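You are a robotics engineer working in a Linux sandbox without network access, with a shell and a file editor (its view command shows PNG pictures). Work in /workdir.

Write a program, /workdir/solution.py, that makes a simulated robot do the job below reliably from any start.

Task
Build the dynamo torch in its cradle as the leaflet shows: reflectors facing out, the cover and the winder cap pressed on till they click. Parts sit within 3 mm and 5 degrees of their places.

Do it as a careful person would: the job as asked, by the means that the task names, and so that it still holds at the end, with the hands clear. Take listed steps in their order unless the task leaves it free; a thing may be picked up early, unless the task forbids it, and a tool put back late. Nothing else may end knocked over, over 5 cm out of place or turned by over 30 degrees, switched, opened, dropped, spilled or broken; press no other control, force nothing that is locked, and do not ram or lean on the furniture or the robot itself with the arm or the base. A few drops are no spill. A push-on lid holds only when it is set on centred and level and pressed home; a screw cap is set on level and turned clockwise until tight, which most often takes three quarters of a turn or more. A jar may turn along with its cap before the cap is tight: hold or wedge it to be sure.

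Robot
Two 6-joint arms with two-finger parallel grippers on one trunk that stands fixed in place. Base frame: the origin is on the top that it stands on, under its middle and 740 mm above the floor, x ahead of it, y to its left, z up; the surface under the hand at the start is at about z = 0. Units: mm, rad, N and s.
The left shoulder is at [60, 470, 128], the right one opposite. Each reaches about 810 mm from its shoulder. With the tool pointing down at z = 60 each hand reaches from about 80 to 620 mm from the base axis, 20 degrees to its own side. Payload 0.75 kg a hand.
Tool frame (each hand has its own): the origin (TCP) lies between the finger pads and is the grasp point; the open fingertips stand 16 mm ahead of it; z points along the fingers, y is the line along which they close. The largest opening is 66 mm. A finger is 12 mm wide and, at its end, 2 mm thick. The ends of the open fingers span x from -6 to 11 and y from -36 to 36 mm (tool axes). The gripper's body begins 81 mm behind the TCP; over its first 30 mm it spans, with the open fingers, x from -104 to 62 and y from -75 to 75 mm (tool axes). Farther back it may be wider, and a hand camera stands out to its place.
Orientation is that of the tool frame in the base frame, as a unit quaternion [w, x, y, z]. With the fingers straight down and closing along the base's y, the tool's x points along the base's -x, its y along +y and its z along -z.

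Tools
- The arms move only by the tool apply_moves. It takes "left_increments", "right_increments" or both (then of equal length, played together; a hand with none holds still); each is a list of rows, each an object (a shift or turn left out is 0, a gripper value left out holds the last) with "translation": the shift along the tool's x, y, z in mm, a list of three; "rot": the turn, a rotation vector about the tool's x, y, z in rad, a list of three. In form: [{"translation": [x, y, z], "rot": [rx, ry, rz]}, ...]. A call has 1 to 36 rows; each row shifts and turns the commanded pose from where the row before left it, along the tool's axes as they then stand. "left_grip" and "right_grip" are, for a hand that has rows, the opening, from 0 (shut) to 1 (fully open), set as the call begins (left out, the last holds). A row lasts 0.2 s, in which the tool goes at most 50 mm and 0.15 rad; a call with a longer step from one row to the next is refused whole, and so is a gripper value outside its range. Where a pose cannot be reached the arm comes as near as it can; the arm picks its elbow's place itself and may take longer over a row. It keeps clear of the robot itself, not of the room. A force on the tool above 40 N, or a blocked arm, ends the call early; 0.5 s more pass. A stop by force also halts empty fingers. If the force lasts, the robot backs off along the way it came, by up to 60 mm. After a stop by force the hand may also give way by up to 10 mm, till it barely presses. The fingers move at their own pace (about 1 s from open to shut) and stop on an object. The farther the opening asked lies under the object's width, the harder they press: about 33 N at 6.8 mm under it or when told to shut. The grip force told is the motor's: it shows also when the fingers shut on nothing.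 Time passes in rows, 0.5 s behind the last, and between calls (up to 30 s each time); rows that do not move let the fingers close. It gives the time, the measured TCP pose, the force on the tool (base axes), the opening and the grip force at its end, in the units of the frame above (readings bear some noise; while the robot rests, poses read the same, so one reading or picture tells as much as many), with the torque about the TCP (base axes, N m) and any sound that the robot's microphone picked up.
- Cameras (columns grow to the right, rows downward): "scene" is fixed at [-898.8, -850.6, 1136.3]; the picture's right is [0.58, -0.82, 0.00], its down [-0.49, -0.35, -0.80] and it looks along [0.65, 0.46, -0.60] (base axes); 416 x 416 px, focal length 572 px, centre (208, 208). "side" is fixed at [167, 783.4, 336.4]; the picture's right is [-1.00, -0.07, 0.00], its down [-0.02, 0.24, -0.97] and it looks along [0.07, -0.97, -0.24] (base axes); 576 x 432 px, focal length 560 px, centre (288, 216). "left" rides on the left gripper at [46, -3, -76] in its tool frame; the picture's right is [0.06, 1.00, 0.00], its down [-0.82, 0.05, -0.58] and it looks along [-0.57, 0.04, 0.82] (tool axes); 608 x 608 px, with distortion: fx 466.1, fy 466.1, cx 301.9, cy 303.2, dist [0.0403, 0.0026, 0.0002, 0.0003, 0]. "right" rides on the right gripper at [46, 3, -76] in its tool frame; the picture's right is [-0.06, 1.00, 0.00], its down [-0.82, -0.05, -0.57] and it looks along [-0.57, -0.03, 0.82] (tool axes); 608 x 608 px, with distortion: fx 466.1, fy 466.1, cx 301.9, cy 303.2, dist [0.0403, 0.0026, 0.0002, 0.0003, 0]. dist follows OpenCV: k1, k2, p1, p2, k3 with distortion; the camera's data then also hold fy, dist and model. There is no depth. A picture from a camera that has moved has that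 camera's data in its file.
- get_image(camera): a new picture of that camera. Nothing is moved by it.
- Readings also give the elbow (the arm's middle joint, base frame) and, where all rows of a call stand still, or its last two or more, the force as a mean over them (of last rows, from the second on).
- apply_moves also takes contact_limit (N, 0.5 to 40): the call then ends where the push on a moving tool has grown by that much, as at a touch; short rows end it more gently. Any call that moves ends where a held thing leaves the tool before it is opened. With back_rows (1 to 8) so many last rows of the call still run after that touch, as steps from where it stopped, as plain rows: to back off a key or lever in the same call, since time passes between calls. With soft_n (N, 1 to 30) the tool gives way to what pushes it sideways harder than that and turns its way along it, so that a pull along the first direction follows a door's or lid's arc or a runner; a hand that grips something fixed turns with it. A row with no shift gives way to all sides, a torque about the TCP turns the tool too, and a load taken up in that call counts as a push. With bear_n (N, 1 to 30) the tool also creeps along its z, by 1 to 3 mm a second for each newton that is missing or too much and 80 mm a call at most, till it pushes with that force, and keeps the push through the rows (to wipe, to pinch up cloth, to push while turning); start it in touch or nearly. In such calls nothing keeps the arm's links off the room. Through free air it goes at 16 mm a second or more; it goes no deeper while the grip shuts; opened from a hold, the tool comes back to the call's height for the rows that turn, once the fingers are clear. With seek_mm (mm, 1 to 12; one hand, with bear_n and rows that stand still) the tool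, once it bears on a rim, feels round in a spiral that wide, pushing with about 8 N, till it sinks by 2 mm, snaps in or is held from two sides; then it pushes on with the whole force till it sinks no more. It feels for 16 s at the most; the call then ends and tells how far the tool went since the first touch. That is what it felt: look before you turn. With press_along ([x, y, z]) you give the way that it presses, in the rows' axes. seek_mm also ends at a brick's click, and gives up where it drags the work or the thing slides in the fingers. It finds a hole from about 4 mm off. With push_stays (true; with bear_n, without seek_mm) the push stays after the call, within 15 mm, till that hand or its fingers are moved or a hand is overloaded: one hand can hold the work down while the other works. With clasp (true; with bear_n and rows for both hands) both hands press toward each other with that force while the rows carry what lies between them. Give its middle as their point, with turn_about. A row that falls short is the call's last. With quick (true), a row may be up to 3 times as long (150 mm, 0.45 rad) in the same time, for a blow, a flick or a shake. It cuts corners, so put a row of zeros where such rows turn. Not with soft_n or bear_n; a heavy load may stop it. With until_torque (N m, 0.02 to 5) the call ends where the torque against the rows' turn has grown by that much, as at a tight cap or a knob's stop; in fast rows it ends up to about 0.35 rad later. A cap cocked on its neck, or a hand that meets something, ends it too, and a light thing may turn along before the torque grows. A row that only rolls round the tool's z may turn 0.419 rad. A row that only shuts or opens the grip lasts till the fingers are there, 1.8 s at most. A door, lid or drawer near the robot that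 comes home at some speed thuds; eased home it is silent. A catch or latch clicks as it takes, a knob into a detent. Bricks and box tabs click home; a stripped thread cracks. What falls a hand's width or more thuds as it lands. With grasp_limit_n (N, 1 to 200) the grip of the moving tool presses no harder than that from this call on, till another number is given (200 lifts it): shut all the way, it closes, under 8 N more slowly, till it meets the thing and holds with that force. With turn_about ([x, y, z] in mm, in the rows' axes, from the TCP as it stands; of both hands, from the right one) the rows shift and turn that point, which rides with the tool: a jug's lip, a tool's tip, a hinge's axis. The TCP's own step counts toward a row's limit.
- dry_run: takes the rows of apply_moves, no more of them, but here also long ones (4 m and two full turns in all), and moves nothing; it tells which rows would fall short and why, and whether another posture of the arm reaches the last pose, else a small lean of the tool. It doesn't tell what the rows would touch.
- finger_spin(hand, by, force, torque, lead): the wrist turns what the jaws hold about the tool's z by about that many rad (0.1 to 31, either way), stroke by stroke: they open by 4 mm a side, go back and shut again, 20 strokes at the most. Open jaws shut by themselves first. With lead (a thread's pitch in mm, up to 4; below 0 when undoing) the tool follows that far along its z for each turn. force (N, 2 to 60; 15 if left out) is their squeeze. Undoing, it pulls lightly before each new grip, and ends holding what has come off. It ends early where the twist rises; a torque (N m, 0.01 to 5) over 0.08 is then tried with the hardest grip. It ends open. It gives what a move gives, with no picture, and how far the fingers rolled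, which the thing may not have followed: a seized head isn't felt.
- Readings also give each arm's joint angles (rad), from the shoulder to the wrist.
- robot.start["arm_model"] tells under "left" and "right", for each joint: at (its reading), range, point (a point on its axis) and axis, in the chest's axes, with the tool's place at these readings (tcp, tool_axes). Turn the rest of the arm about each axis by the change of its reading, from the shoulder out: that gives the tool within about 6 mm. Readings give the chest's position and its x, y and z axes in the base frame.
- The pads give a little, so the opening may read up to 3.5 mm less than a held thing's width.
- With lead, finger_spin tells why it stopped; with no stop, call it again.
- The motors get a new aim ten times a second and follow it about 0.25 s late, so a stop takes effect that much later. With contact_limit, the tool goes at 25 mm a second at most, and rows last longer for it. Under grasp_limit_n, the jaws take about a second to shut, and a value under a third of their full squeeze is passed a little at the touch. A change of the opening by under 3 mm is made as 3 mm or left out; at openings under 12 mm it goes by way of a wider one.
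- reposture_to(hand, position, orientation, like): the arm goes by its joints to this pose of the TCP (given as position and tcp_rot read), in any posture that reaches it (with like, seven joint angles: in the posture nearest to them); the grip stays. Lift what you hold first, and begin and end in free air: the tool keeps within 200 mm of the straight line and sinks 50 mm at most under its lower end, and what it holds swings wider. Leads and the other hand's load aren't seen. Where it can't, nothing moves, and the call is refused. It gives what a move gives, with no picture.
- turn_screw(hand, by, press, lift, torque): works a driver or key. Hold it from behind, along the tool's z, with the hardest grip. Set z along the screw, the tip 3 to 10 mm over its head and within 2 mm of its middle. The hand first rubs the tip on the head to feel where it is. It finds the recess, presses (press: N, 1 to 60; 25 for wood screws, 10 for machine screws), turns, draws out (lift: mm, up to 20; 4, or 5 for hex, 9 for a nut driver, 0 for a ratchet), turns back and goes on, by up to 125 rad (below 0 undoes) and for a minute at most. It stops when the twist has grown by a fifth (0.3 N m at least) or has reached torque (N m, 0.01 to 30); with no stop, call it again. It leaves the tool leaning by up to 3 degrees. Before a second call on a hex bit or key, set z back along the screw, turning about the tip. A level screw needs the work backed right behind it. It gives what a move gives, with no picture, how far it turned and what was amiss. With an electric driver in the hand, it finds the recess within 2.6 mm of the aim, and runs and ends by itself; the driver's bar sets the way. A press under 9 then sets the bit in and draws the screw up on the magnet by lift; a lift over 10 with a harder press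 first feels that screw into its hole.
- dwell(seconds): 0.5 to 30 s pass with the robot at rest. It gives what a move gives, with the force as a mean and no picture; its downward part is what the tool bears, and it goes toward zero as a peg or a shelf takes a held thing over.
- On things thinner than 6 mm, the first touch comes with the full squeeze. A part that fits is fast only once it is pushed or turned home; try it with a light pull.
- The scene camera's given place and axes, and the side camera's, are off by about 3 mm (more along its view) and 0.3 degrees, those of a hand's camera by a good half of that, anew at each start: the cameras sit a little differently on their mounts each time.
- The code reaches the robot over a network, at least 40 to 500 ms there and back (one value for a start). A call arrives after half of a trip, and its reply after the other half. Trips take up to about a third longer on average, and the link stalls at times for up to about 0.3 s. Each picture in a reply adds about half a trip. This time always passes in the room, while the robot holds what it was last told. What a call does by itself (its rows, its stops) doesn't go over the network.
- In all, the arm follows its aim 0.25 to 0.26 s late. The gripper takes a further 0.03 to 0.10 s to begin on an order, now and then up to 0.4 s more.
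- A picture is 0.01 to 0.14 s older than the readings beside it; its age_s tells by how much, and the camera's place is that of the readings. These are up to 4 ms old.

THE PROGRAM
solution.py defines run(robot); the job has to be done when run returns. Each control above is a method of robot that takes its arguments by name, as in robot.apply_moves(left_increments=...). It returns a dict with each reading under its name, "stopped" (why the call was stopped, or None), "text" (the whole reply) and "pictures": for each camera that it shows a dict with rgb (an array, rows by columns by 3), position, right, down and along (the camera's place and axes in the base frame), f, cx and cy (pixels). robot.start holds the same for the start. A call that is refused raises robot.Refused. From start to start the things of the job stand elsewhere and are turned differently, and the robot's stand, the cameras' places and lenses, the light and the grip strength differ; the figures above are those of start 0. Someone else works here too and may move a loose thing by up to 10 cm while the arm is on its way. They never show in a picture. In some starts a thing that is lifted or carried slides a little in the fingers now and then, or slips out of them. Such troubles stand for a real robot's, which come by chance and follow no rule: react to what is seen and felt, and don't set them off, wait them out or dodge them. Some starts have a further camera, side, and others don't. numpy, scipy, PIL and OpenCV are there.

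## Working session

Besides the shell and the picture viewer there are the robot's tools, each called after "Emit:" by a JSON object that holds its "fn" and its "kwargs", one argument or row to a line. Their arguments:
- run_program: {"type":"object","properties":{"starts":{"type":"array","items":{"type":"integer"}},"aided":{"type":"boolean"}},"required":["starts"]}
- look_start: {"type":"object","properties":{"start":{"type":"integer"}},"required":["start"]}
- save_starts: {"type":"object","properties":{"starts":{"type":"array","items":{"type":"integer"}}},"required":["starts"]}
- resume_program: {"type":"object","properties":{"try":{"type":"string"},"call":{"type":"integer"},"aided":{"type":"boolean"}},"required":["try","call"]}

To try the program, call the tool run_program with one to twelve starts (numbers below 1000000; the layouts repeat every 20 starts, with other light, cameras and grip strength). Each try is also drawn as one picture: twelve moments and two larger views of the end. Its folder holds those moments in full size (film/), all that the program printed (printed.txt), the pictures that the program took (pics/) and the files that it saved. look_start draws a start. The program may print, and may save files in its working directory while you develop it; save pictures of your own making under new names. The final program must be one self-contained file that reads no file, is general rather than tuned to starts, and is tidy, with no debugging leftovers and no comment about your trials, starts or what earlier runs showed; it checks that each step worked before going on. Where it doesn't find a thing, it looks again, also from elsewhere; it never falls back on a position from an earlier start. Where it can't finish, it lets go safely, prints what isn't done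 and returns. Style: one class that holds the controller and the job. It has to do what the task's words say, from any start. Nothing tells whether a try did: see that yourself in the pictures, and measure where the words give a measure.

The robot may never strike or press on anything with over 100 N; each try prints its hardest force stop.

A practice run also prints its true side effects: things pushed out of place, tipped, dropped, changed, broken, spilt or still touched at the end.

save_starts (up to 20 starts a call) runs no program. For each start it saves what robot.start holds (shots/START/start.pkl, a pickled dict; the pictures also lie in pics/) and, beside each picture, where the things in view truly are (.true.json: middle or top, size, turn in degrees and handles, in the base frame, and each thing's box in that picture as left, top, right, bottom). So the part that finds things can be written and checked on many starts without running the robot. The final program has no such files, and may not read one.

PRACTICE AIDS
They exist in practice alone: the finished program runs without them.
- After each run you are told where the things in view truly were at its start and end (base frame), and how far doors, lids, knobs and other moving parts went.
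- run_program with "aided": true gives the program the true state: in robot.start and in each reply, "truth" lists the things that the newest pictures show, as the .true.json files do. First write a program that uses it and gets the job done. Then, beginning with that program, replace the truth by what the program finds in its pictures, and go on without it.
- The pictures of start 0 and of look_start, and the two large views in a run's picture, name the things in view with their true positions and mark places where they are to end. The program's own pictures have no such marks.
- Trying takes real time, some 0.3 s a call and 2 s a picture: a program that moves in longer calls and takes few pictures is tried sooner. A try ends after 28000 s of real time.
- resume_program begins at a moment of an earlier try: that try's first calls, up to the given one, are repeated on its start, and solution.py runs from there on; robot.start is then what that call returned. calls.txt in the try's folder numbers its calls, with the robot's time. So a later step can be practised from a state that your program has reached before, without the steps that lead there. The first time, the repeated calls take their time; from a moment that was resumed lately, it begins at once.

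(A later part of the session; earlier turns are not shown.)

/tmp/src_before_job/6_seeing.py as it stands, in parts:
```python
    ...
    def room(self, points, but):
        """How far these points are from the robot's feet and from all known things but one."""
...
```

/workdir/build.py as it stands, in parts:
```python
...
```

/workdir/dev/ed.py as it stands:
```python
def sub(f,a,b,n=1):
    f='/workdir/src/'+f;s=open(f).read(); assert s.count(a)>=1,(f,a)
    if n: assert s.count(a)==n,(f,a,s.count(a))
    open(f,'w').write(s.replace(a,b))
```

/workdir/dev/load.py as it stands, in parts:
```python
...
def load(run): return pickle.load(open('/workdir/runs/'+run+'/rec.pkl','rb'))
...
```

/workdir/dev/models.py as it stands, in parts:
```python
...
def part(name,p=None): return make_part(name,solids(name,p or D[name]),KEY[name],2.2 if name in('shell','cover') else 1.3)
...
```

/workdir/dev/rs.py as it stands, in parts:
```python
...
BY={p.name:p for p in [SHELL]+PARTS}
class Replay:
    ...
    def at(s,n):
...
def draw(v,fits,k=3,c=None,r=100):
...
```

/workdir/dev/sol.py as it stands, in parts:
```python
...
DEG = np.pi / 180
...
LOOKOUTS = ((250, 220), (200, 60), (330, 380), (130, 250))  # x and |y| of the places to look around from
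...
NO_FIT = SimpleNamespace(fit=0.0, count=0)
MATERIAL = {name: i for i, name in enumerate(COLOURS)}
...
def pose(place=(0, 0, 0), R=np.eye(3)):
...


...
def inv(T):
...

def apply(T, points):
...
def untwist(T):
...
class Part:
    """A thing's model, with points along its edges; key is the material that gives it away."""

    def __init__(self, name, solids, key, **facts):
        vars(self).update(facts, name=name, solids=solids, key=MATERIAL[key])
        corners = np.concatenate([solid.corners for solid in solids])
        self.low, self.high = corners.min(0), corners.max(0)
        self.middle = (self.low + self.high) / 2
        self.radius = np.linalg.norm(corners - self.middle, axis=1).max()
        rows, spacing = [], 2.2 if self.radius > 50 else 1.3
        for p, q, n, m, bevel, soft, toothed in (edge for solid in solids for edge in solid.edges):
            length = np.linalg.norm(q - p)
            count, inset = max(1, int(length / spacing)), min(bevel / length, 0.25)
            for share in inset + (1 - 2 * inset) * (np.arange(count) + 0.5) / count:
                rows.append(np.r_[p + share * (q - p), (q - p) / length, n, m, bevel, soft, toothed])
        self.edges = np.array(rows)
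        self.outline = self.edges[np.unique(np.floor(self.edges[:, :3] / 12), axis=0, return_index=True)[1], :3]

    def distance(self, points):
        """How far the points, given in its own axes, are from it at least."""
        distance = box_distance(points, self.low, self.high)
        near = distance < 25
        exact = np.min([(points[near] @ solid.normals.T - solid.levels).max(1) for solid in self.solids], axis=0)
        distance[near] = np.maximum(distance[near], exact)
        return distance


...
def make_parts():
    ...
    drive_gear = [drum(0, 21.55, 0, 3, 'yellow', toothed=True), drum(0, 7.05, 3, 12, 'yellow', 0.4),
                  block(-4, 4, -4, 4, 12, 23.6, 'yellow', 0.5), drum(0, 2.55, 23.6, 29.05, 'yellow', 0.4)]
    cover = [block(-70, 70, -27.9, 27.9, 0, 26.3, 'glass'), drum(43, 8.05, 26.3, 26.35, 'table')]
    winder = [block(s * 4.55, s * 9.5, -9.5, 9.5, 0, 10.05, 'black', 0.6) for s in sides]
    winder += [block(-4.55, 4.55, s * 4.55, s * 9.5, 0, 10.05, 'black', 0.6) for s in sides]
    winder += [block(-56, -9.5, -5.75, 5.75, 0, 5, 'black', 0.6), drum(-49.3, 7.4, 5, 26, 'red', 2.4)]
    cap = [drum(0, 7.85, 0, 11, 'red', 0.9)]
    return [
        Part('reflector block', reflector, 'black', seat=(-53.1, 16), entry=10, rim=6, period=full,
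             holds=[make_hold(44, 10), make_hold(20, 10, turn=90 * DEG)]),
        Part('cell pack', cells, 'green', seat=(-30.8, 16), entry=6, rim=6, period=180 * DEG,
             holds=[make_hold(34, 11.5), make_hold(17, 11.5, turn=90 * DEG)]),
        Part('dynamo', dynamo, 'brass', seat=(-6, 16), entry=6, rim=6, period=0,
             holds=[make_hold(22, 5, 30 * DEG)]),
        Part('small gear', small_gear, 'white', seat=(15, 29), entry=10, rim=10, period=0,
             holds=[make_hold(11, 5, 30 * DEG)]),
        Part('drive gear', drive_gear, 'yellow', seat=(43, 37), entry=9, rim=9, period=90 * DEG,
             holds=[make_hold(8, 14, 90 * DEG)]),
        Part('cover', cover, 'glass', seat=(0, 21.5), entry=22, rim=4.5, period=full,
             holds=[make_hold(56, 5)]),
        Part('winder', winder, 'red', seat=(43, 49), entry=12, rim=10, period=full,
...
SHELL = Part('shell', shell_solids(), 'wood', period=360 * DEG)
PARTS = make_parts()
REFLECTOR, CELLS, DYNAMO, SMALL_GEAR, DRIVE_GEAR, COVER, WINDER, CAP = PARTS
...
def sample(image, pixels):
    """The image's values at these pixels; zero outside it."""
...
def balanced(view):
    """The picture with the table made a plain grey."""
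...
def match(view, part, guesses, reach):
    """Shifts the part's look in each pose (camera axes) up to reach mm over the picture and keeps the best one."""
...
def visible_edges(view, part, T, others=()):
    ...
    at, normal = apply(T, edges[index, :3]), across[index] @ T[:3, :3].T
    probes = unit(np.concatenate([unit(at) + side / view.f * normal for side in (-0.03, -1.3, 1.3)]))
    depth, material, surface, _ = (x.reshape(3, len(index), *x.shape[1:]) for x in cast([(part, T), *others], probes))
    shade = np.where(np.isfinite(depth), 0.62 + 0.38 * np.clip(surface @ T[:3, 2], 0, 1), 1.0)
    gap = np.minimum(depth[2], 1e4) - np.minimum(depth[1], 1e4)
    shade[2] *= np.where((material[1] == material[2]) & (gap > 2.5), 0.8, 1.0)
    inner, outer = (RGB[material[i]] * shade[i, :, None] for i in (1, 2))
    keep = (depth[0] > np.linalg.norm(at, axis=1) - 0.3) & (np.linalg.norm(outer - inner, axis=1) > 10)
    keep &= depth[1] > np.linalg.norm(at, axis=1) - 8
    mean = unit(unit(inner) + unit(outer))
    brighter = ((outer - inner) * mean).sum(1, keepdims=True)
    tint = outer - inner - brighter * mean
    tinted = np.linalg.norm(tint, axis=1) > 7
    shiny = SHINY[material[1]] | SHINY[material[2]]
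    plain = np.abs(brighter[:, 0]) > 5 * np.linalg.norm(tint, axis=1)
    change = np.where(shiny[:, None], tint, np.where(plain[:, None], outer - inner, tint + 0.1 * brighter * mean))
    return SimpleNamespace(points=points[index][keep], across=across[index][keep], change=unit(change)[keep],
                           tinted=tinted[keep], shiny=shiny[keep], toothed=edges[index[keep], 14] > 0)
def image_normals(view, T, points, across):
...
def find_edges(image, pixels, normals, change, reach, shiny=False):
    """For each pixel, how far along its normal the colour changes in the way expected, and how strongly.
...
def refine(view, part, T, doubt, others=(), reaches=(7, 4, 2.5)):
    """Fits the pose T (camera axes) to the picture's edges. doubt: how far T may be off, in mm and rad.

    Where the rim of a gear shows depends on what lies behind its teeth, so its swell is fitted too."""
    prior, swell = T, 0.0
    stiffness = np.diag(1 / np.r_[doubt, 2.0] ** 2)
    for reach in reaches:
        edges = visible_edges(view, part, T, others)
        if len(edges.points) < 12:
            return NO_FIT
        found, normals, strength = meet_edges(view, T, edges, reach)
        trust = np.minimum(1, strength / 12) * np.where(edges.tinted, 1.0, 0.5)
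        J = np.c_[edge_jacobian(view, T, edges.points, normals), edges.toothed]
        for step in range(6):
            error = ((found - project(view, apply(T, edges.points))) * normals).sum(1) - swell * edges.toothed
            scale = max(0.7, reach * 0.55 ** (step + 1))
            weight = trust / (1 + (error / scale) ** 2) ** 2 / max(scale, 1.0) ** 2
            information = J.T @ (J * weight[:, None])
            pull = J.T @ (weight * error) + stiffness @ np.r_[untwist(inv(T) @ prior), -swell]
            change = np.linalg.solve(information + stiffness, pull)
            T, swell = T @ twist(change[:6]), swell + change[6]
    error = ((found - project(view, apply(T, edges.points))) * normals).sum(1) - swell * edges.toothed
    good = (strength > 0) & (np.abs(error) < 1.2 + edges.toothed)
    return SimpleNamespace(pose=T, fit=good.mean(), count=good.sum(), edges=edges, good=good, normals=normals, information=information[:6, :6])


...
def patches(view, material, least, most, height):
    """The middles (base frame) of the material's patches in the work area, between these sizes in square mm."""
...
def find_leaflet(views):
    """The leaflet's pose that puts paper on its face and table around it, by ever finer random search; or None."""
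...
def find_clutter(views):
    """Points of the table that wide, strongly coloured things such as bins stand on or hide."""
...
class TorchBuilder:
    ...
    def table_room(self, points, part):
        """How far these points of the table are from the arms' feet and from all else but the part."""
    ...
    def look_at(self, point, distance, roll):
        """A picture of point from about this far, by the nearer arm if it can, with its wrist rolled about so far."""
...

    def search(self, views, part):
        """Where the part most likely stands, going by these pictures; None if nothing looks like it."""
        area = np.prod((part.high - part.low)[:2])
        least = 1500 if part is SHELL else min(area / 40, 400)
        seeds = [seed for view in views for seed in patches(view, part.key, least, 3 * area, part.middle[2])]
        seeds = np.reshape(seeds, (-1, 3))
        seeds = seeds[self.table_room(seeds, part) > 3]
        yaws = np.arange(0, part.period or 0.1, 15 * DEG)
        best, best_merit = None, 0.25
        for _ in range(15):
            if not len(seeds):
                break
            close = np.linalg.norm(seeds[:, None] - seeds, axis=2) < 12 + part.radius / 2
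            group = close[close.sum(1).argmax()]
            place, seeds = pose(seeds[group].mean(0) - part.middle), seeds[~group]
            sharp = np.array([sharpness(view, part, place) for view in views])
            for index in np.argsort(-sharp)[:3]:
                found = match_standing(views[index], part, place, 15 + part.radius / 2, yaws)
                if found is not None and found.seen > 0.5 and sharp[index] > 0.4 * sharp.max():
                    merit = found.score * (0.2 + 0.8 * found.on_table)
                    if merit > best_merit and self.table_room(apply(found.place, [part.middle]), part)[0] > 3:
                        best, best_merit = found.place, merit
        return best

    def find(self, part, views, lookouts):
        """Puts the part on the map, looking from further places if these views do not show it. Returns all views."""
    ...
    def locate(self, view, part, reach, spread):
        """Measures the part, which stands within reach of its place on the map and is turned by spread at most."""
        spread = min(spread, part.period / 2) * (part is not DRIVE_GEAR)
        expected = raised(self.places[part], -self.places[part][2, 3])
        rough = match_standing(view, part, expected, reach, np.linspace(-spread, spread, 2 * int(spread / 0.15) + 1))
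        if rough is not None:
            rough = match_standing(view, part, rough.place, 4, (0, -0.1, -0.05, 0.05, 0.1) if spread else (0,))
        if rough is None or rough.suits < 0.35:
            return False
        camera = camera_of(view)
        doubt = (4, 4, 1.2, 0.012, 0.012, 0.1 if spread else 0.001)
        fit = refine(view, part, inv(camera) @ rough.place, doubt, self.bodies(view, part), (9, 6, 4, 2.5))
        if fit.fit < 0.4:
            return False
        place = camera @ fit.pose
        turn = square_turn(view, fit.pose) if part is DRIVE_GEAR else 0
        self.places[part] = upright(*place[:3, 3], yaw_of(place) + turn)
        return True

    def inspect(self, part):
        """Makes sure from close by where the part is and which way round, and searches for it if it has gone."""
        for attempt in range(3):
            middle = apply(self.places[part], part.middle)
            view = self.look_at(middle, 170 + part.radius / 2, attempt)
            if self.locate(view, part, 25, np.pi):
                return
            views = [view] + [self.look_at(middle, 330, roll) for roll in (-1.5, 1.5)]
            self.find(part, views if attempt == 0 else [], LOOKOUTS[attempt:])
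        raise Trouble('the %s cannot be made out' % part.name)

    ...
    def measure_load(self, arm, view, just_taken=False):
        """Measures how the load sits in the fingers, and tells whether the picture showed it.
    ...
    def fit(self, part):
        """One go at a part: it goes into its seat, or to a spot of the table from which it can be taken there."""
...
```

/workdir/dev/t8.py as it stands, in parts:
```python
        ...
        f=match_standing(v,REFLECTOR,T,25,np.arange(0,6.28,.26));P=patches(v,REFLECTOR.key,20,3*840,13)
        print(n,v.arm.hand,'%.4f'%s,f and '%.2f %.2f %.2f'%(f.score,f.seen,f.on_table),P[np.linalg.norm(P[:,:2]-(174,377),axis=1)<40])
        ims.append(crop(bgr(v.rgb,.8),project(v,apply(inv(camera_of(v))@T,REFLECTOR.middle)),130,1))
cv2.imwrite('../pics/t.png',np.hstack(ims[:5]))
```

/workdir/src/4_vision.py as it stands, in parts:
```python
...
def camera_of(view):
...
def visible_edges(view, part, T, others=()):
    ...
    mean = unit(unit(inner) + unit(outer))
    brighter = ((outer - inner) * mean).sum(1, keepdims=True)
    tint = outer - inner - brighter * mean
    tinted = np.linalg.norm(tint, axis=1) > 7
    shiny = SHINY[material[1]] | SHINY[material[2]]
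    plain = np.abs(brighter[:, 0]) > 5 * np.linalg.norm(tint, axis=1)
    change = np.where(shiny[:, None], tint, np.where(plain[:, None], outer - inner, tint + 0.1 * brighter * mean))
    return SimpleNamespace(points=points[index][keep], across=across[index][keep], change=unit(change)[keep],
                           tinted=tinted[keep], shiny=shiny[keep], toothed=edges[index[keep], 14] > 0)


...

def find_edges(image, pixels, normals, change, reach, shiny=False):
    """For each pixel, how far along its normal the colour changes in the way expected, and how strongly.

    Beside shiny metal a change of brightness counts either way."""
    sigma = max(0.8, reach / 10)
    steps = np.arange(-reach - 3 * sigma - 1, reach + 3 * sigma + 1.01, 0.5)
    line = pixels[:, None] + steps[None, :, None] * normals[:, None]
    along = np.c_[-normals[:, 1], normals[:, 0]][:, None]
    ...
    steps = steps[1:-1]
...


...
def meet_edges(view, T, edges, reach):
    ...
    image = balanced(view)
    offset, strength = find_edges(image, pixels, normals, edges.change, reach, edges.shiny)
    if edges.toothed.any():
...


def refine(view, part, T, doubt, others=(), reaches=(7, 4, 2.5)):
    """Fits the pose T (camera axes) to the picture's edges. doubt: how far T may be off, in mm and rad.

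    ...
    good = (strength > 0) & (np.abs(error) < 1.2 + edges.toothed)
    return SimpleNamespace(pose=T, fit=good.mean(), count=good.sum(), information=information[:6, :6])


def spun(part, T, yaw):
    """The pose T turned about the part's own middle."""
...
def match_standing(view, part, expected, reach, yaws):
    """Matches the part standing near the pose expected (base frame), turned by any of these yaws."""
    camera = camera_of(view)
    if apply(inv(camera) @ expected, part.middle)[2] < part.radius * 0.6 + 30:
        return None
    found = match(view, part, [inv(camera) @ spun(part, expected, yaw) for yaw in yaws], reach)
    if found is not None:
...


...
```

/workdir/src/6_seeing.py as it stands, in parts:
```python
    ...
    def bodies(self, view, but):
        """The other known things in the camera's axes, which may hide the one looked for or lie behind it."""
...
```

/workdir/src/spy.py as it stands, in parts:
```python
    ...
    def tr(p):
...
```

View /workdir/pics/t.png

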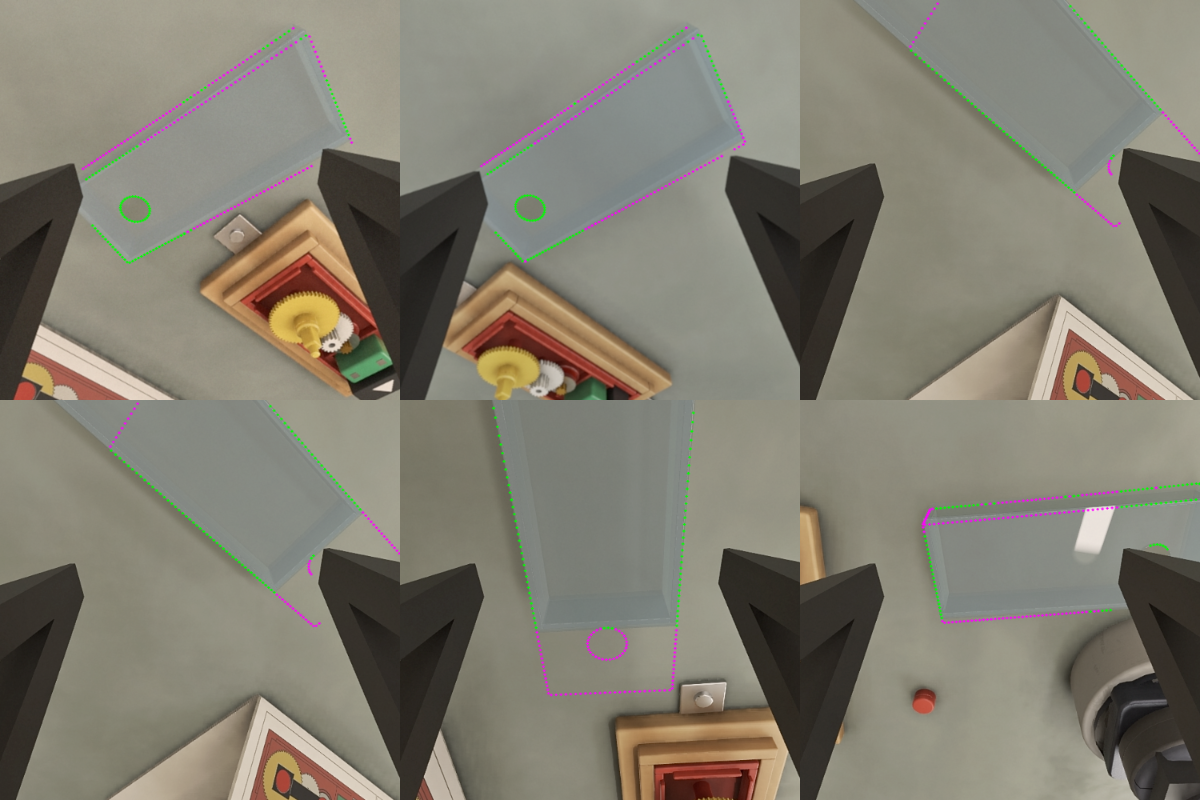

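```bash
cd /workdir/dev && python3 - <<'E'
from ed import sub
V='4_vision.py';S='6_seeing.py';P='3_parts.py'
sub(V,'''    keep &= depth[1] > np.linalg.norm(at, axis=1) - 8
''','''    keep &= (depth[1] > np.linalg.norm(at, axis=1) - 8) & np.any(material[1:] != MATERIAL['glass'], axis=0)
''')
sub(V,'''    return SimpleNamespace(pose=T, fit=good.mean(), count=good.sum(), information=information[:6, :6])
''','''    weakest = np.linalg.eigvals(np.linalg.pinv(normals) @ (normals * good[:, None])).real.min()
    return SimpleNamespace(pose=T, fit=good.mean(), count=good.sum(), weakest=weakest, information=information[:6, :6])
''')
sub(V,'''    Where the rim of a gear shows depends on what lies behind its teeth, so its swell is fitted too."""''','''    Where the rim of a gear shows depends on what lies behind its teeth, so its swell is fitted too. The result tells
    the share of the edges that were met (fit), and that share for the direction in which it is least (weakest)."""''')
sub('2_solids.py','''key is the material that gives it away."""

    def __init__(self, name, solids, key, **facts):
        vars(self).update(facts, name=name, solids=solids, key=MATERIAL[key])''','''keys are the materials that give it away."""

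    def __init__(self, name, solids, *keys, **facts):
        vars(self).update(facts, name=name, solids=solids, keys=[MATERIAL[key] for key in keys])''')
sub(P,"reflector, 'black', seat","reflector, 'black', 'white', seat")
sub(P,"dynamo, 'brass', seat","dynamo, 'brass', 'copper', seat")
sub(S,'''        seeds = [seed for view in views for seed in patches(view, part.key, least, 3 * area, part.middle[2])]
        seeds = np.reshape(seeds, (-1, 3))
        seeds = seeds[self.table_room(seeds, part) > 3]
''','''        seeds = np.reshape([seed for view, key in product(views, part.keys)
                            for seed in patches(view, key, least, 3 * area, part.middle[2])], (-1, 3))
        seeds = seeds[self.is_vacant(seeds, part)]
''')
sub(S,"self.table_room(apply(found.place, [part.middle]), part)[0] > 3:","self.is_vacant(apply(found.place, [part.middle]), part)[0]:")
sub(S,'''    def search(self, views, part):''','''    def is_vacant(self, points, part):
        """For each point, whether nothing else is known to stand on the table there."""
        return self.table_room(points * (1, 1, 0) + (0, 0, 3), part) > 5

    def search(self, views, part):''')
sub(S,"        if fit.fit < 0.4:\n","        if fit.fit < 0.45 or fit.weakest < 0.25:\n")
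sub(S,'''        for attempt in range(3):
            middle = apply(self.places[part], part.middle)
            view = self.look_at(middle, 170 + part.radius / 2, attempt)
            if self.locate(view, part, 25, np.pi):
                return
            views = [view] + [self.look_at(middle, 330, roll) for roll in (-1.5, 1.5)]
            self.find(part, views if attempt == 0 else [], LOOKOUTS[attempt:])
''','''        for attempt, roll in enumerate((0, 1, -1, 2)):
            middle = apply(self.places[part], part.middle)
            view = self.look_at(middle, 170 + part.radius / 2, roll)
            if not self.locate(view, part, 25, np.pi):
                views = [view] + [self.look_at(middle, 330, wide) for wide in (-1.5, 1.5)] if attempt < 2 else []
                self.find(part, views, LOOKOUTS[attempt // 2:])
            elif np.linalg.norm(apply(self.places[part], part.middle) - middle) < 15:
                return
''')
E
cat > t10.py <<'E'
from rs import *
import sol,re,pickle
F=[];r0=sol.refine
def rr(*a,**k): F.append(r0(*a,**k));return F[-1]
sol.refine=rr;out=[]
for run in sys.argv[2:]:
    if not os.path.exists('../runs/'+run+'/rec.pkl'): continue
    R=Replay(run);k=9;b=R.b
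    for l in R.log:
        if '== plan' in l: k=0;first=True
        if '!!' in l: k=9
        m=re.match(r'\s*(\d+) locate (.*) (True|False) suits ([\d.]+) fit ([\d.]+) n (\d+) \[(.*?)\] \[(.*?)\]',l)
        if m:
            k+=1;v=R.at(int(m[1]));F.clear();p=BY[m[2]];ok=b.locate(v,p,*((10,.1) if k<=2 else (25,np.pi)));f=F[-1] if F else NO_FIT
            out.append((run,m[1],m[2],'pick' if k<=2 else 'insp',m[3]=='True',ok,float(m[5]),f.fit,getattr(f,'weakest',0),np.linalg.norm(b.places[p][:3,3]-np.array(m[8].split(),float))))
        m=re.match(r'\s*(\d+)\s+load fit ([\d.]+) .*?\[(.*?)\]',l)
        if m and R.S[int(m[1])][8][0]=='cover':
            v=R.at(int(m[1]));F.clear();arm=v.arm;arm.load.hold=COVER.holds[0];ok=b.measure_load(arm,v,first);first=False
            f=max((f for f in F if f.fit and (not ok or np.allclose(arm.mount@f.pose,arm.load.pose))),key=lambda f:f.fit,default=NO_FIT)
            out.append((run,m[1],'cover','load',float(m[2])>.42,ok,float(m[2]),f.fit,getattr(f,'weakest',0),np.linalg.norm(arm.load.pose[:3,3]-np.array(m[3].split(),float))))
    pickle.dump(out,open(sys.argv[1],'wb'))
E
cat > t11.py <<'E'
import pickle,numpy as np
np.set_printoptions(precision=2,suppress=True,linewidth=200)
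O=pickle.load(open('/tmp/a.pkl','rb'))+pickle.load(open('/tmp/b.pkl','rb'));D={}
for o in O:
    if o[4]: D.setdefault(o[2:4],[]).append(o[6:])
    if o[4]!=o[5] or o[-1]>1.5: print(*o[:6],np.array(o[6:]))
for k in sorted(D): v=np.sort(np.array(D[k]),0);print('%-16s'%k[0],k[1],len(v),'old',v[[0,1,len(v)//2],0],'new',v[[0,1,len(v)//2],1],'weakest',v[[0,1,2,len(v)//2],2])
E
export OMP_NUM_THREADS=1 OPENBLAS_NUM_THREADS=1; (timeout 560 python3 t10.py /tmp/a.pkl $(cd ../runs; ls -d 021_* 025_* 022_*) & timeout 560 python3 t10.py /tmp/b.pkl $(cd ../runs; ls -d 024_start[3-7]* 023_* ) ; wait); python3 t11.py
```

```text
021_start130 348 cover pick True False [0.75 0.75 0.25 0.35]
021_start138 301 cover load False True [0.4 0.5 0.2 0.8]
021_start256 309 cover insp True False [0.75 0.45 0.32 2.44]
021_start464 364 cover insp True True [1.   0.83 0.81 3.49]
023_start17441 258 cover insp True True [0.76 0.46 0.36 1.64]
024_start345691 266 cover pick True False [0.73 0.73 0.24 0.67]
024_start61785 250 cover insp True True [0.77 0.48 0.33 1.54]
024_start61785 255 cover pick True False [0.73 0.73 0.18 0.77]
024_start61785 280 cover pick True False [0.8  0.8  0.24 2.59]
024_start678954 312 cover pick True False [0.8  0.8  0.25 2.2 ]
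024_start678954 315 cover pick True False [0.76 0.76 0.22 0.56]
cell pack        insp 46 old [0.6  0.61 0.81] new [0.6  0.61 0.81] weakest [0.52 0.54 0.55 0.7 ]
cell pack        pick 90 old [0.68 0.7  0.85] new [0.68 0.7  0.85] weakest [0.45 0.52 0.56 0.74]
cover            insp 50 old [0.43 0.45 0.89] new [0.45 0.45 0.93] weakest [0.32 0.33 0.33 0.88]
cover            load 140 old [0.44 0.46 0.67] new [0.44 0.46 0.68] weakest [0.06 0.06 0.09 0.4 ]
cover            pick 100 old [0.73 0.73 0.85] new [0.73 0.73 0.85] weakest [0.18 0.22 0.24 0.51]
drive gear       insp 49 old [0.67 0.68 0.75] new [0.72 0.72 0.78] weakest [0.63 0.63 0.63 0.7 ]
drive gear       pick 96 old [0.62 0.62 0.72] new [0.64 0.65 0.74] weakest [0.57 0.57 0.57 0.7 ]
dynamo           insp 42 old [0.69 0.7  0.78] new [0.76 0.78 0.82] weakest [0.67 0.71 0.71 0.79]
dynamo           pick 84 old [0.6  0.61 0.72] new [0.66 0.71 0.78] weakest [0.6  0.6  0.61 0.69]
reflector block  insp 48 old [0.81 0.81 0.89] new [0.81 0.81 0.89] weakest [0.71 0.72 0.73 0.85]
reflector block  pick 91 old [0.69 0.71 0.92] new [0.69 0.71 0.92] weakest [0.57 0.61 0.64 0.9 ]
small gear       insp 44 old [0.73 0.74 0.83] new [0.87 0.88 0.94] weakest [0.81 0.82 0.82 0.91]
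small gear       pick 84 old [0.57 0.57 0.7 ] new [0.69 0.72 0.86] weakest [0.64 0.66 0.66 0.82]
winder           insp 52 old [0.63 0.63 0.78] new [0.63 0.63 0.78] weakest [0.54 0.57 0.58 0.68]
winder           pick 102 old [0.59 0.6  0.78] new [0.59 0.6  0.78] weakest [0.33 0.34 0.34 0.7 ]
winder cap       insp 46 old [0.87 0.91 0.98] new [0.87 0.91 0.98] weakest [0.77 0.84 0.84 0.95]
winder cap       pick 91 old [0.76 0.79 0.94] new [0.76 0.79 0.94] weakest [0.69 0.72 0.74 0.9 ]
```

```bash
cd /workdir/dev && cat > t9.py <<'E'
from rs import *
import sol
F=[];r0=sol.refine
def rr(*a,**k): F.append((a[2],r0(*a,**k)));return F[-1][1]
sol.refine=rr;ims=[]
for run,n,pk in (('021_start256',309,0),('023_start17441',258,0),('024_start61785',255,1),('024_start678954',312,1)):
    R=Replay(run);v=R.at(n);ok=R.b.locate(v,COVER,*((10,.1) if pk else (25,np.pi)));T0,f=F[-1]
    print(run,n,ok,'%.2f %.2f'%(f.fit,f.weakest),untwist(inv(T0)@f.pose)/np.repeat((1,DEG),3))
    ims.append(cv2.resize(draw(v,[f],2,(304,230),230),(640,640),interpolation=cv2.INTER_AREA))
cv2.imwrite('../pics/t.png',np.vstack([np.hstack(ims[:2]),np.hstack(ims[2:])]))
E
python3 t9.py
```

```text
021_start256 309 False 0.45 0.32 [ 2.12  0.01 -1.74  0.11  0.33 -1.6 ]
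023_start17441 258 True 0.46 0.36 [-0.8   0.13 -0.28 -0.2  -0.01  0.36]
024_start61785 255 False 0.73 0.18 [-0.52  0.5  -0.32  0.09  0.26 -0.13]
024_start678954 312 False 0.80 0.25 [-0.43 -1.02 -0.95 -0.02  0.59  2.68]
```

View /workdir/pics/t.png

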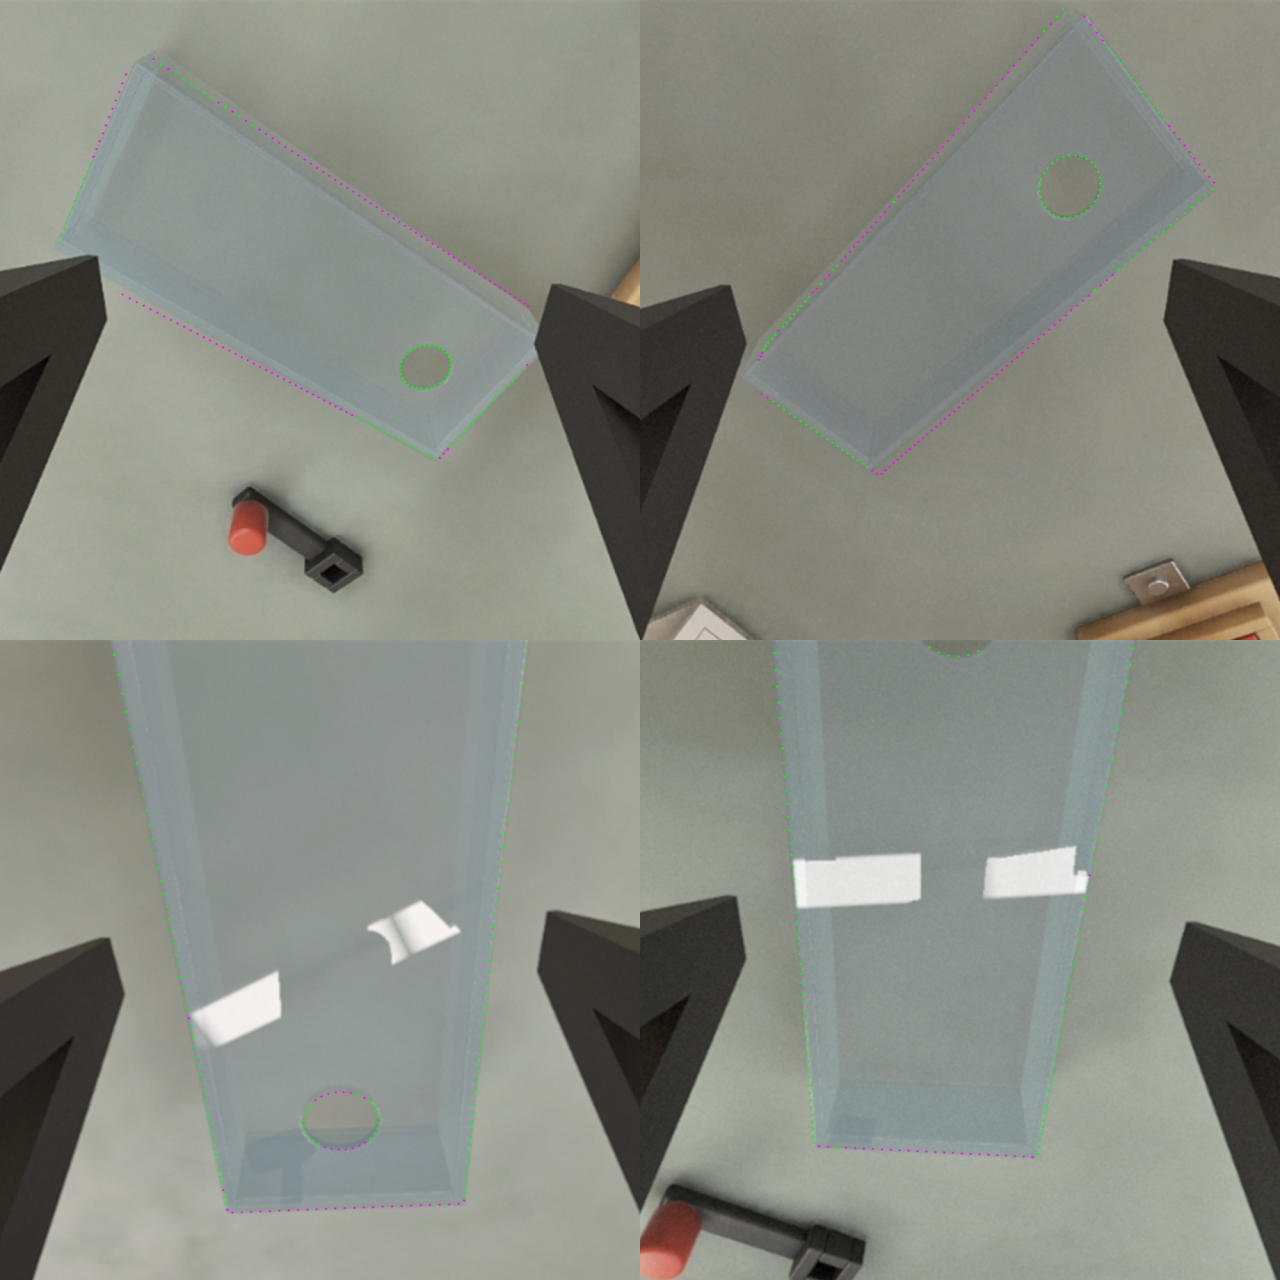

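```bash
cd /workdir/dev && python3 - <<'E'
from ed import sub
V='4_vision.py';S='6_seeing.py'
sub(V,"(normals * good[:, None])","(normals * (strength > 0)[:, None])")
sub(V,"the share of the edges that were met (fit), and that share for the direction in which it is least (weakest).","the share of the edges that fit closely (fit), and of those that show at all in the worst direction (weakest).")
sub(S,'''        camera = camera_of(view)
        doubt = (4, 4, 1.2, 0.012, 0.012, 0.1 if spread else 0.001)
        fit = refine(view, part, inv(camera) @ rough.place, doubt, self.bodies(view, part), (9, 6, 4, 2.5))
''','''        camera, others = camera_of(view), self.bodies(view, part)
        doubt = (4, 4, 1.2, 0.012, 0.012, 0.1 if spread else 0.001)
        fit = max((refine(view, part, inv(camera) @ spun(part, rough.place, yaw), doubt, others, (9, 6, 4, 2.5))
                   for yaw in ((0, -0.035, 0.035) if spread else (0,))), key=lambda fit: fit.fit)
''')
E
sed -i "s/^        if m:\$/        if m and m[2] in ('cover','winder'):/; s/^            k+=1;v=/            v=/; s/^        m=re.match(r'\\\\s\*(\\\\d+) locate/        k+='locate' in l\n&/" t10.py; sed -n 8,16p t10.py | cut -c1-120
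export OMP_NUM_THREADS=1 OPENBLAS_NUM_THREADS=1; (timeout 560 python3 t10.py /tmp/a.pkl $(cd ../runs; ls -d 021_* 025_* 022_*) & timeout 560 python3 t10.py /tmp/b.pkl $(cd ../runs; ls -d 024_start[3-7]* 023_* 026_start654140) ; wait); python3 t11.py
```

```text
    R=Replay(run);k=9;b=R.b
    for l in R.log:
        if '== plan' in l: k=0;first=True
        if '!!' in l: k=9
        k+='locate' in l
        m=re.match(r'\s*(\d+) locate (.*) (True|False) suits ([\d.]+) fit ([\d.]+) n (\d+) \[(.*?)\] \[(.*?)\]',l)
        if m and m[2] in ('cover','winder'):
            v=R.at(int(m[1]));F.clear();p=BY[m[2]];ok=b.locate(v,p,*((10,.1) if k<=2 else (25,np.pi)));f=F[-1] if F else
            out.append((run,m[1],m[2],'pick' if k<=2 else 'insp',m[3]=='True',ok,float(m[5]),f.fit,getattr(f,'weakest',0
021_start138 301 cover load False True [0.4  0.5  0.21 0.8 ]
021_start464 364 cover insp True True [1.   0.82 0.93 3.13]
025_start99948 283 cover pick True True [0.95 0.99 1.   1.85]
024_start61785 255 cover pick True False [0.73 0.73 0.18 0.77]
024_start678954 312 cover pick True False [0.8  0.8  0.25 2.2 ]
026_start654140 297 cover insp True False [ 0.62  0.62  0.19 44.39]
026_start654140 300 cover pick True False [0.45 0.45 0.11 0.49]
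026_start654140 302 cover pick True False [0.45 0.45 0.14 0.3 ]
026_start654140 508 cover insp True True [0.44 0.5  0.61 1.57]
cover            insp 53 old [0.43 0.44 0.89] new [0.38 0.41 0.87] weakest [0.19 0.51 0.52 0.94]
cover            load 144 old [0.44 0.46 0.67] new [0.44 0.46 0.68] weakest [0.07 0.09 0.1  0.45]
cover            pick 106 old [0.45 0.45 0.85] new [0.45 0.45 0.84] weakest [0.11 0.14 0.18 0.65]
winder           insp 53 old [0.63 0.63 0.78] new [0.64 0.64 0.78] weakest [0.81 0.82 0.83 0.91]
winder           pick 104 old [0.59 0.6  0.78] new [0.6  0.6  0.78] weakest [0.63 0.64 0.64 0.78]
```

```bash
cd /workdir/dev && cat > t9.py <<'E'
from rs import *
import sol
F=[];r0=sol.refine
def rr(*a,**k): F.append((a[2],r0(*a,**k)));return F[-1][1]
sol.refine=rr;ims=[]
for run,n,pk in (('024_start61785',255,1),('024_start678954',312,1),('024_start345691',266,1),('025_start99948',283,1)):
    R=Replay(run);v=R.at(n);F.clear();ok=R.b.locate(v,COVER,*((10,.1) if pk else (25,np.pi)));T0,f=max(F,key=lambda a:a[1].fit)
    print(run,n,ok,'%.2f %.2f'%(f.fit,f.weakest),untwist(inv(T0)@f.pose)/np.repeat((1,DEG),3))
    e=f.edges;px,N=image_normals(v,f.pose,e.points,e.across);o,s=find_edges(balanced(v),px,N,e.change,6,e.shiny)
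    end=np.abs(e.points[:,0])>69.5;hole=np.abs(e.points[:,1])<10;hole&=~end
    print(' end',o[end][::4],s[end][::4],e.change[end][0],e.points[end][0]);print(' hole',o[hole][::3],s[hole][::3]);print(' side',np.median(o[~end&~hole]),np.median(s[~end&~hole]))
    print(np.mean([sample(balanced(v),(px[end]+k*N[end])[None])[0].mean(0) for k in [-4]],0),*[sample(balanced(v),(px[end]+k*N[end])[None])[0].mean(0)@e.change[end][0]//1 for k in range(-7,8)])
E
python3 t9.py
```

```text
024_start61785 255 False 0.73 0.18 [-0.52  0.5  -0.32  0.09  0.26 -0.13]
 end [-8.9 -8.9 -8.9 -8.9 -8.9 -8.9 -8.9] [0. 0. 0. 0. 0. 0. 0.] [ 0.54  0.04 -0.84] [ 70.   -26.78  26.3 ]
 hole [-8.9  -8.9   0.11 -0.07 -8.9  -8.9  -8.9   0.84  0.51  0.07 -8.9 ] [0.   0.   5.39 7.08 0.   0.   0.   4.45 7.77 4.8  0.  ]
 side -0.038398758714578235 5.6719123973001135
[104.57 111.16 120.02] -43.0 -42.0 -42.0 -41.0 -40.0 -39.0 -38.0 -37.0 -36.0 -35.0 -35.0 -34.0 -34.0 -34.0 -34.0
024_start678954 312 False 0.80 0.25 [-0.43 -1.02 -0.95 -0.02  0.59  2.68]
 end [-8.9 -8.9 -8.9 -8.9 -8.9 -8.9 -8.9] [0. 0. 0. 0. 0. 0. 0.] [ 0.54  0.04 -0.84] [-70.    26.78  26.3 ]
 hole [ 0.18 -0.  ] [6.95 7.3 ]
 side -0.024995690189343327 7.44778406443975
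[106.52 114.03 124.86] -46.0 -45.0 -45.0 -44.0 -42.0 -41.0 -40.0 -39.0 -38.0 -37.0 -36.0 -35.0 -35.0 -35.0 -35.0
024_start345691 266 True 0.73 0.32 [ 0.59  0.06 -1.16  0.06  0.16 -0.  ]
 end [-8.9  -8.9  -8.9  -8.9   2.08 -8.9  -8.9 ] [0.   0.   0.   0.   3.64 0.   0.  ] [ 0.54  0.04 -0.84] [ 70.   -26.78  26.3 ]
 hole [-8.9  -8.9  -0.16  0.16 -0.55  0.11 -8.9   0.82  0.19 -0.77 -8.9 ] [0.   0.   4.98 5.92 5.38 4.5  0.   4.31 5.96 4.49 0.  ]
 side -0.04224213187926629 5.92886016321966
[104.8  111.4  120.05] -43.0 -43.0 -42.0 -41.0 -40.0 -39.0 -38.0 -38.0 -37.0 -36.0 -35.0 -34.0 -34.0 -34.0 -35.0
025_start99948 283 True 0.99 1.00 [ 1.25  0.62 -1.71  0.08  0.45 -2.29]
 end [ 0.15  0.17 -0.02 -0.29  0.07 -0.47  0.16] [4.38 5.05 4.82 4.3  4.7  4.9  3.57] [ 0.54  0.04 -0.84] [-70.    26.78  26.3 ]
 hole [] []
 side -0.009207552594590829 10.099952206780216
[110.78 118.07 130.68] -42.0 -42.0 -44.0 -46.0 -46.0 -45.0 -44.0 -42.0 -39.0 -38.0 -37.0 -35.0 -33.0 -31.0 -30.0
```

```bash
cd /workdir/dev && python3 - <<'E'
from ed import sub
V='4_vision.py'
sub(V,"def find_edges(image, pixels, normals, change, reach, shiny=False):","def find_edges(image, pixels, normals, change, reach, shiny=False, faint=False):")
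sub(V,'''    Beside shiny metal a change of brightness counts either way."""
    sigma = max(0.8, reach / 10)''','''    Beside shiny metal a change of brightness counts either way. The faint tint of glass changes over many pixels."""
    sigma = max(1.8 if faint else 0.8, reach / 10)''')
sub(V,"find_edges(image, pixels, normals, edges.change, reach, edges.shiny)","find_edges(image, pixels, normals, edges.change, reach, edges.shiny, edges.faint)")
sub(V,'''    keep &= (depth[1] > np.linalg.norm(at, axis=1) - 8) & np.any(material[1:] != MATERIAL['glass'], axis=0)
''','''    glass = material[1:] == MATERIAL['glass']
    keep &= (depth[1] > np.linalg.norm(at, axis=1) - 8) & ~glass.all(0)
''')
sub(V,"tinted=tinted[keep], shiny=shiny[keep], toothed=edges[index[keep], 14] > 0)","tinted=tinted[keep], shiny=shiny[keep], toothed=edges[index[keep], 14] > 0,\n                           faint=MATERIAL['glass'] in part.keys)")
E
sed -i 's/f=F\[-1\] if F else NO_FIT/f=max(F,key=lambda f:f.fit) if F else NO_FIT/; s/in (.cover.,.winder.)/=="cover"/' t10.py
export OMP_NUM_THREADS=1 OPENBLAS_NUM_THREADS=1; (timeout 560 python3 t10.py /tmp/a.pkl $(cd ../runs; ls -d 021_* 025_* 022_*) & timeout 560 python3 t10.py /tmp/b.pkl $(cd ../runs; ls -d 024_start[3-7]* 023_* 026_start654140) ; wait); python3 t11.py
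```

```text
021_start138 301 cover load False True [0.4  0.75 0.7  0.09]
021_start256 320 cover load True True [0.75 0.89 0.81 2.34]
021_start464 364 cover insp True True [1.   0.98 1.   1.76]
026_start654140 297 cover insp True False [ 0.62  0.63  0.2  44.39]
026_start654140 300 cover pick True False [0.45 0.45 0.11 0.49]
026_start654140 302 cover pick True False [0.45 0.46 0.14 0.3 ]
026_start654140 508 cover insp True True [0.44 0.61 0.57 1.7 ]
cover            insp 53 old [0.43 0.44 0.89] new [0.47 0.5  0.92] weakest [0.2  0.52 0.53 0.97]
cover            load 144 old [0.44 0.46 0.67] new [0.53 0.59 0.81] weakest [0.17 0.19 0.29 0.81]
cover            pick 106 old [0.45 0.45 0.85] new [0.45 0.46 0.92] weakest [0.11 0.14 0.6  0.92]
```

```bash
cd /workdir/dev && python3 - <<'E'
from ed import sub
sub('6_seeing.py',"fit.weakest < 0.25","fit.weakest < 0.35")
E
cat > t12.py <<'E'
from rs import *
import re
for run in sys.argv[1:]:
    if not os.path.exists('../runs/'+run+'/rec.pkl'): continue
    R=Replay(run);b=R.b;n0=int([l for l in R.log if 'find cover' in l][0].split()[0]);n1=min(n for n in R.S if n>n0)
    cal={}
    for n in sorted(R.S):
        if n>n0: cal.setdefault(R.S[n][1],R.S[n][4:7])
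    for n in sorted(R.S)[::-1]: cal.setdefault(R.S[n][1],R.S[n][4:7])
    for n in R.S: e=R.S[n];R.S[n]=e[:4]+cal[e[1]]+e[7:]
    V=[R.at(n) for n in sorted(R.S) if n<=n0];b.places={SHELL:R.S[n1][7]['shell']};b.leaflet=find_leaflet(V);b.clutter=None
    c=find_clutter(V);b.clutter=cKDTree(c[b.room(c)>40,:2]);o=[];t=time.time()
    for p in sorted(PARTS,key=lambda p:-p.radius):
        T=b.search(V,p);tr=R.truth[{'cover':'torch cover','winder':'torch winder'}.get(p.name,p.name)]
        if T is None: o.append(p.name+' NONE')
        else: b.places[p]=T;o.append('%d'%np.linalg.norm(apply(T,p.middle)[:2]-tr['centre'][:2]))
    print(run,*o,'%.0fs'%(time.time()-t),flush=True)
E
export OMP_NUM_THREADS=1 OPENBLAS_NUM_THREADS=1; (timeout 570 python3 t12.py $(cd ../runs; ls -d 026_* 025_*) & timeout 570 python3 t12.py $(cd ../runs; ls -d 024_start[3-7]* 023_* ) ; wait)
```

```text
025_start268841 2 1 6 2 6 7 10 2 17s
023_start123409 3 7 7 4 7 8 7 3 18s
025_start3160 8 6 7 5 5 5 4 4 14s
023_start17441 0 2 7 2 5 8 10 2 16s
025_start376943 8 5 8 7 10 9 10 8 14s
023_start234570 2 1 4 2 1 3 3 2 15s
025_start684709 3 6 7 4 11 7 6 4 16s
023_start28902 13 9 5 8 2 5 3 6 18s
025_start778822 10 9 5 8 3 6 4 6 17s
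023_start3160 8 7 6 5 5 5 5 4 15s
025_start834824 9 4 4 6 5 4 4 4 15s
023_start40523 7 6 7 8 10 8 9 8 16s
025_start989226 4 2 3 0 1 0 1 2 15s
023_start77306 4 2 1 1 0 0 0 1 14s
025_start99948 2 1 2 0 2 1 2 2 14s
023_start83227 4 1 1 1 2 1 2 1 16s
026_start31412 4 2 3 5 6 5 6 5 17s
024_start345691 1 2 7 4 4 4 4 2 15s
026_start489254 3 3 3 3 1 2 3 1 15s
024_start456712 3 2 4 4 6 5 5 5 17s
026_start556791 3 2 6 4 4 4 3 2 14s
024_start55564 8 4 5 5 5 4 4 6 16s
026_start654140 9 7 6 5 4 5 5 4 16s
024_start567833 5 0 5 1 2 2 2 3 16s
026_start724985 13 9 5 9 6 3 9 8 14s
024_start61785 13 10 4 9 7 4 9 9 16s
026_start882173 3 0 4 1 2 1 3 1 17s
024_start678954 4 3 3 3 2 2 2 1 17s
026_start883387 0 2 1 1 1 1 1 1 17s
024_start789075 5 2 2 0 1 0 2 0 19s
026_start968130 1 1 4 1 1 3 3 2 16s
```

```bash
cd /workdir && python3 build.py rec spy && cp -r src old/src_d && df -h . | tail -1 && du -sh runs
```

```text
/dev/vda        252G  7.7G   74G  10% /
6.1G	runs
```

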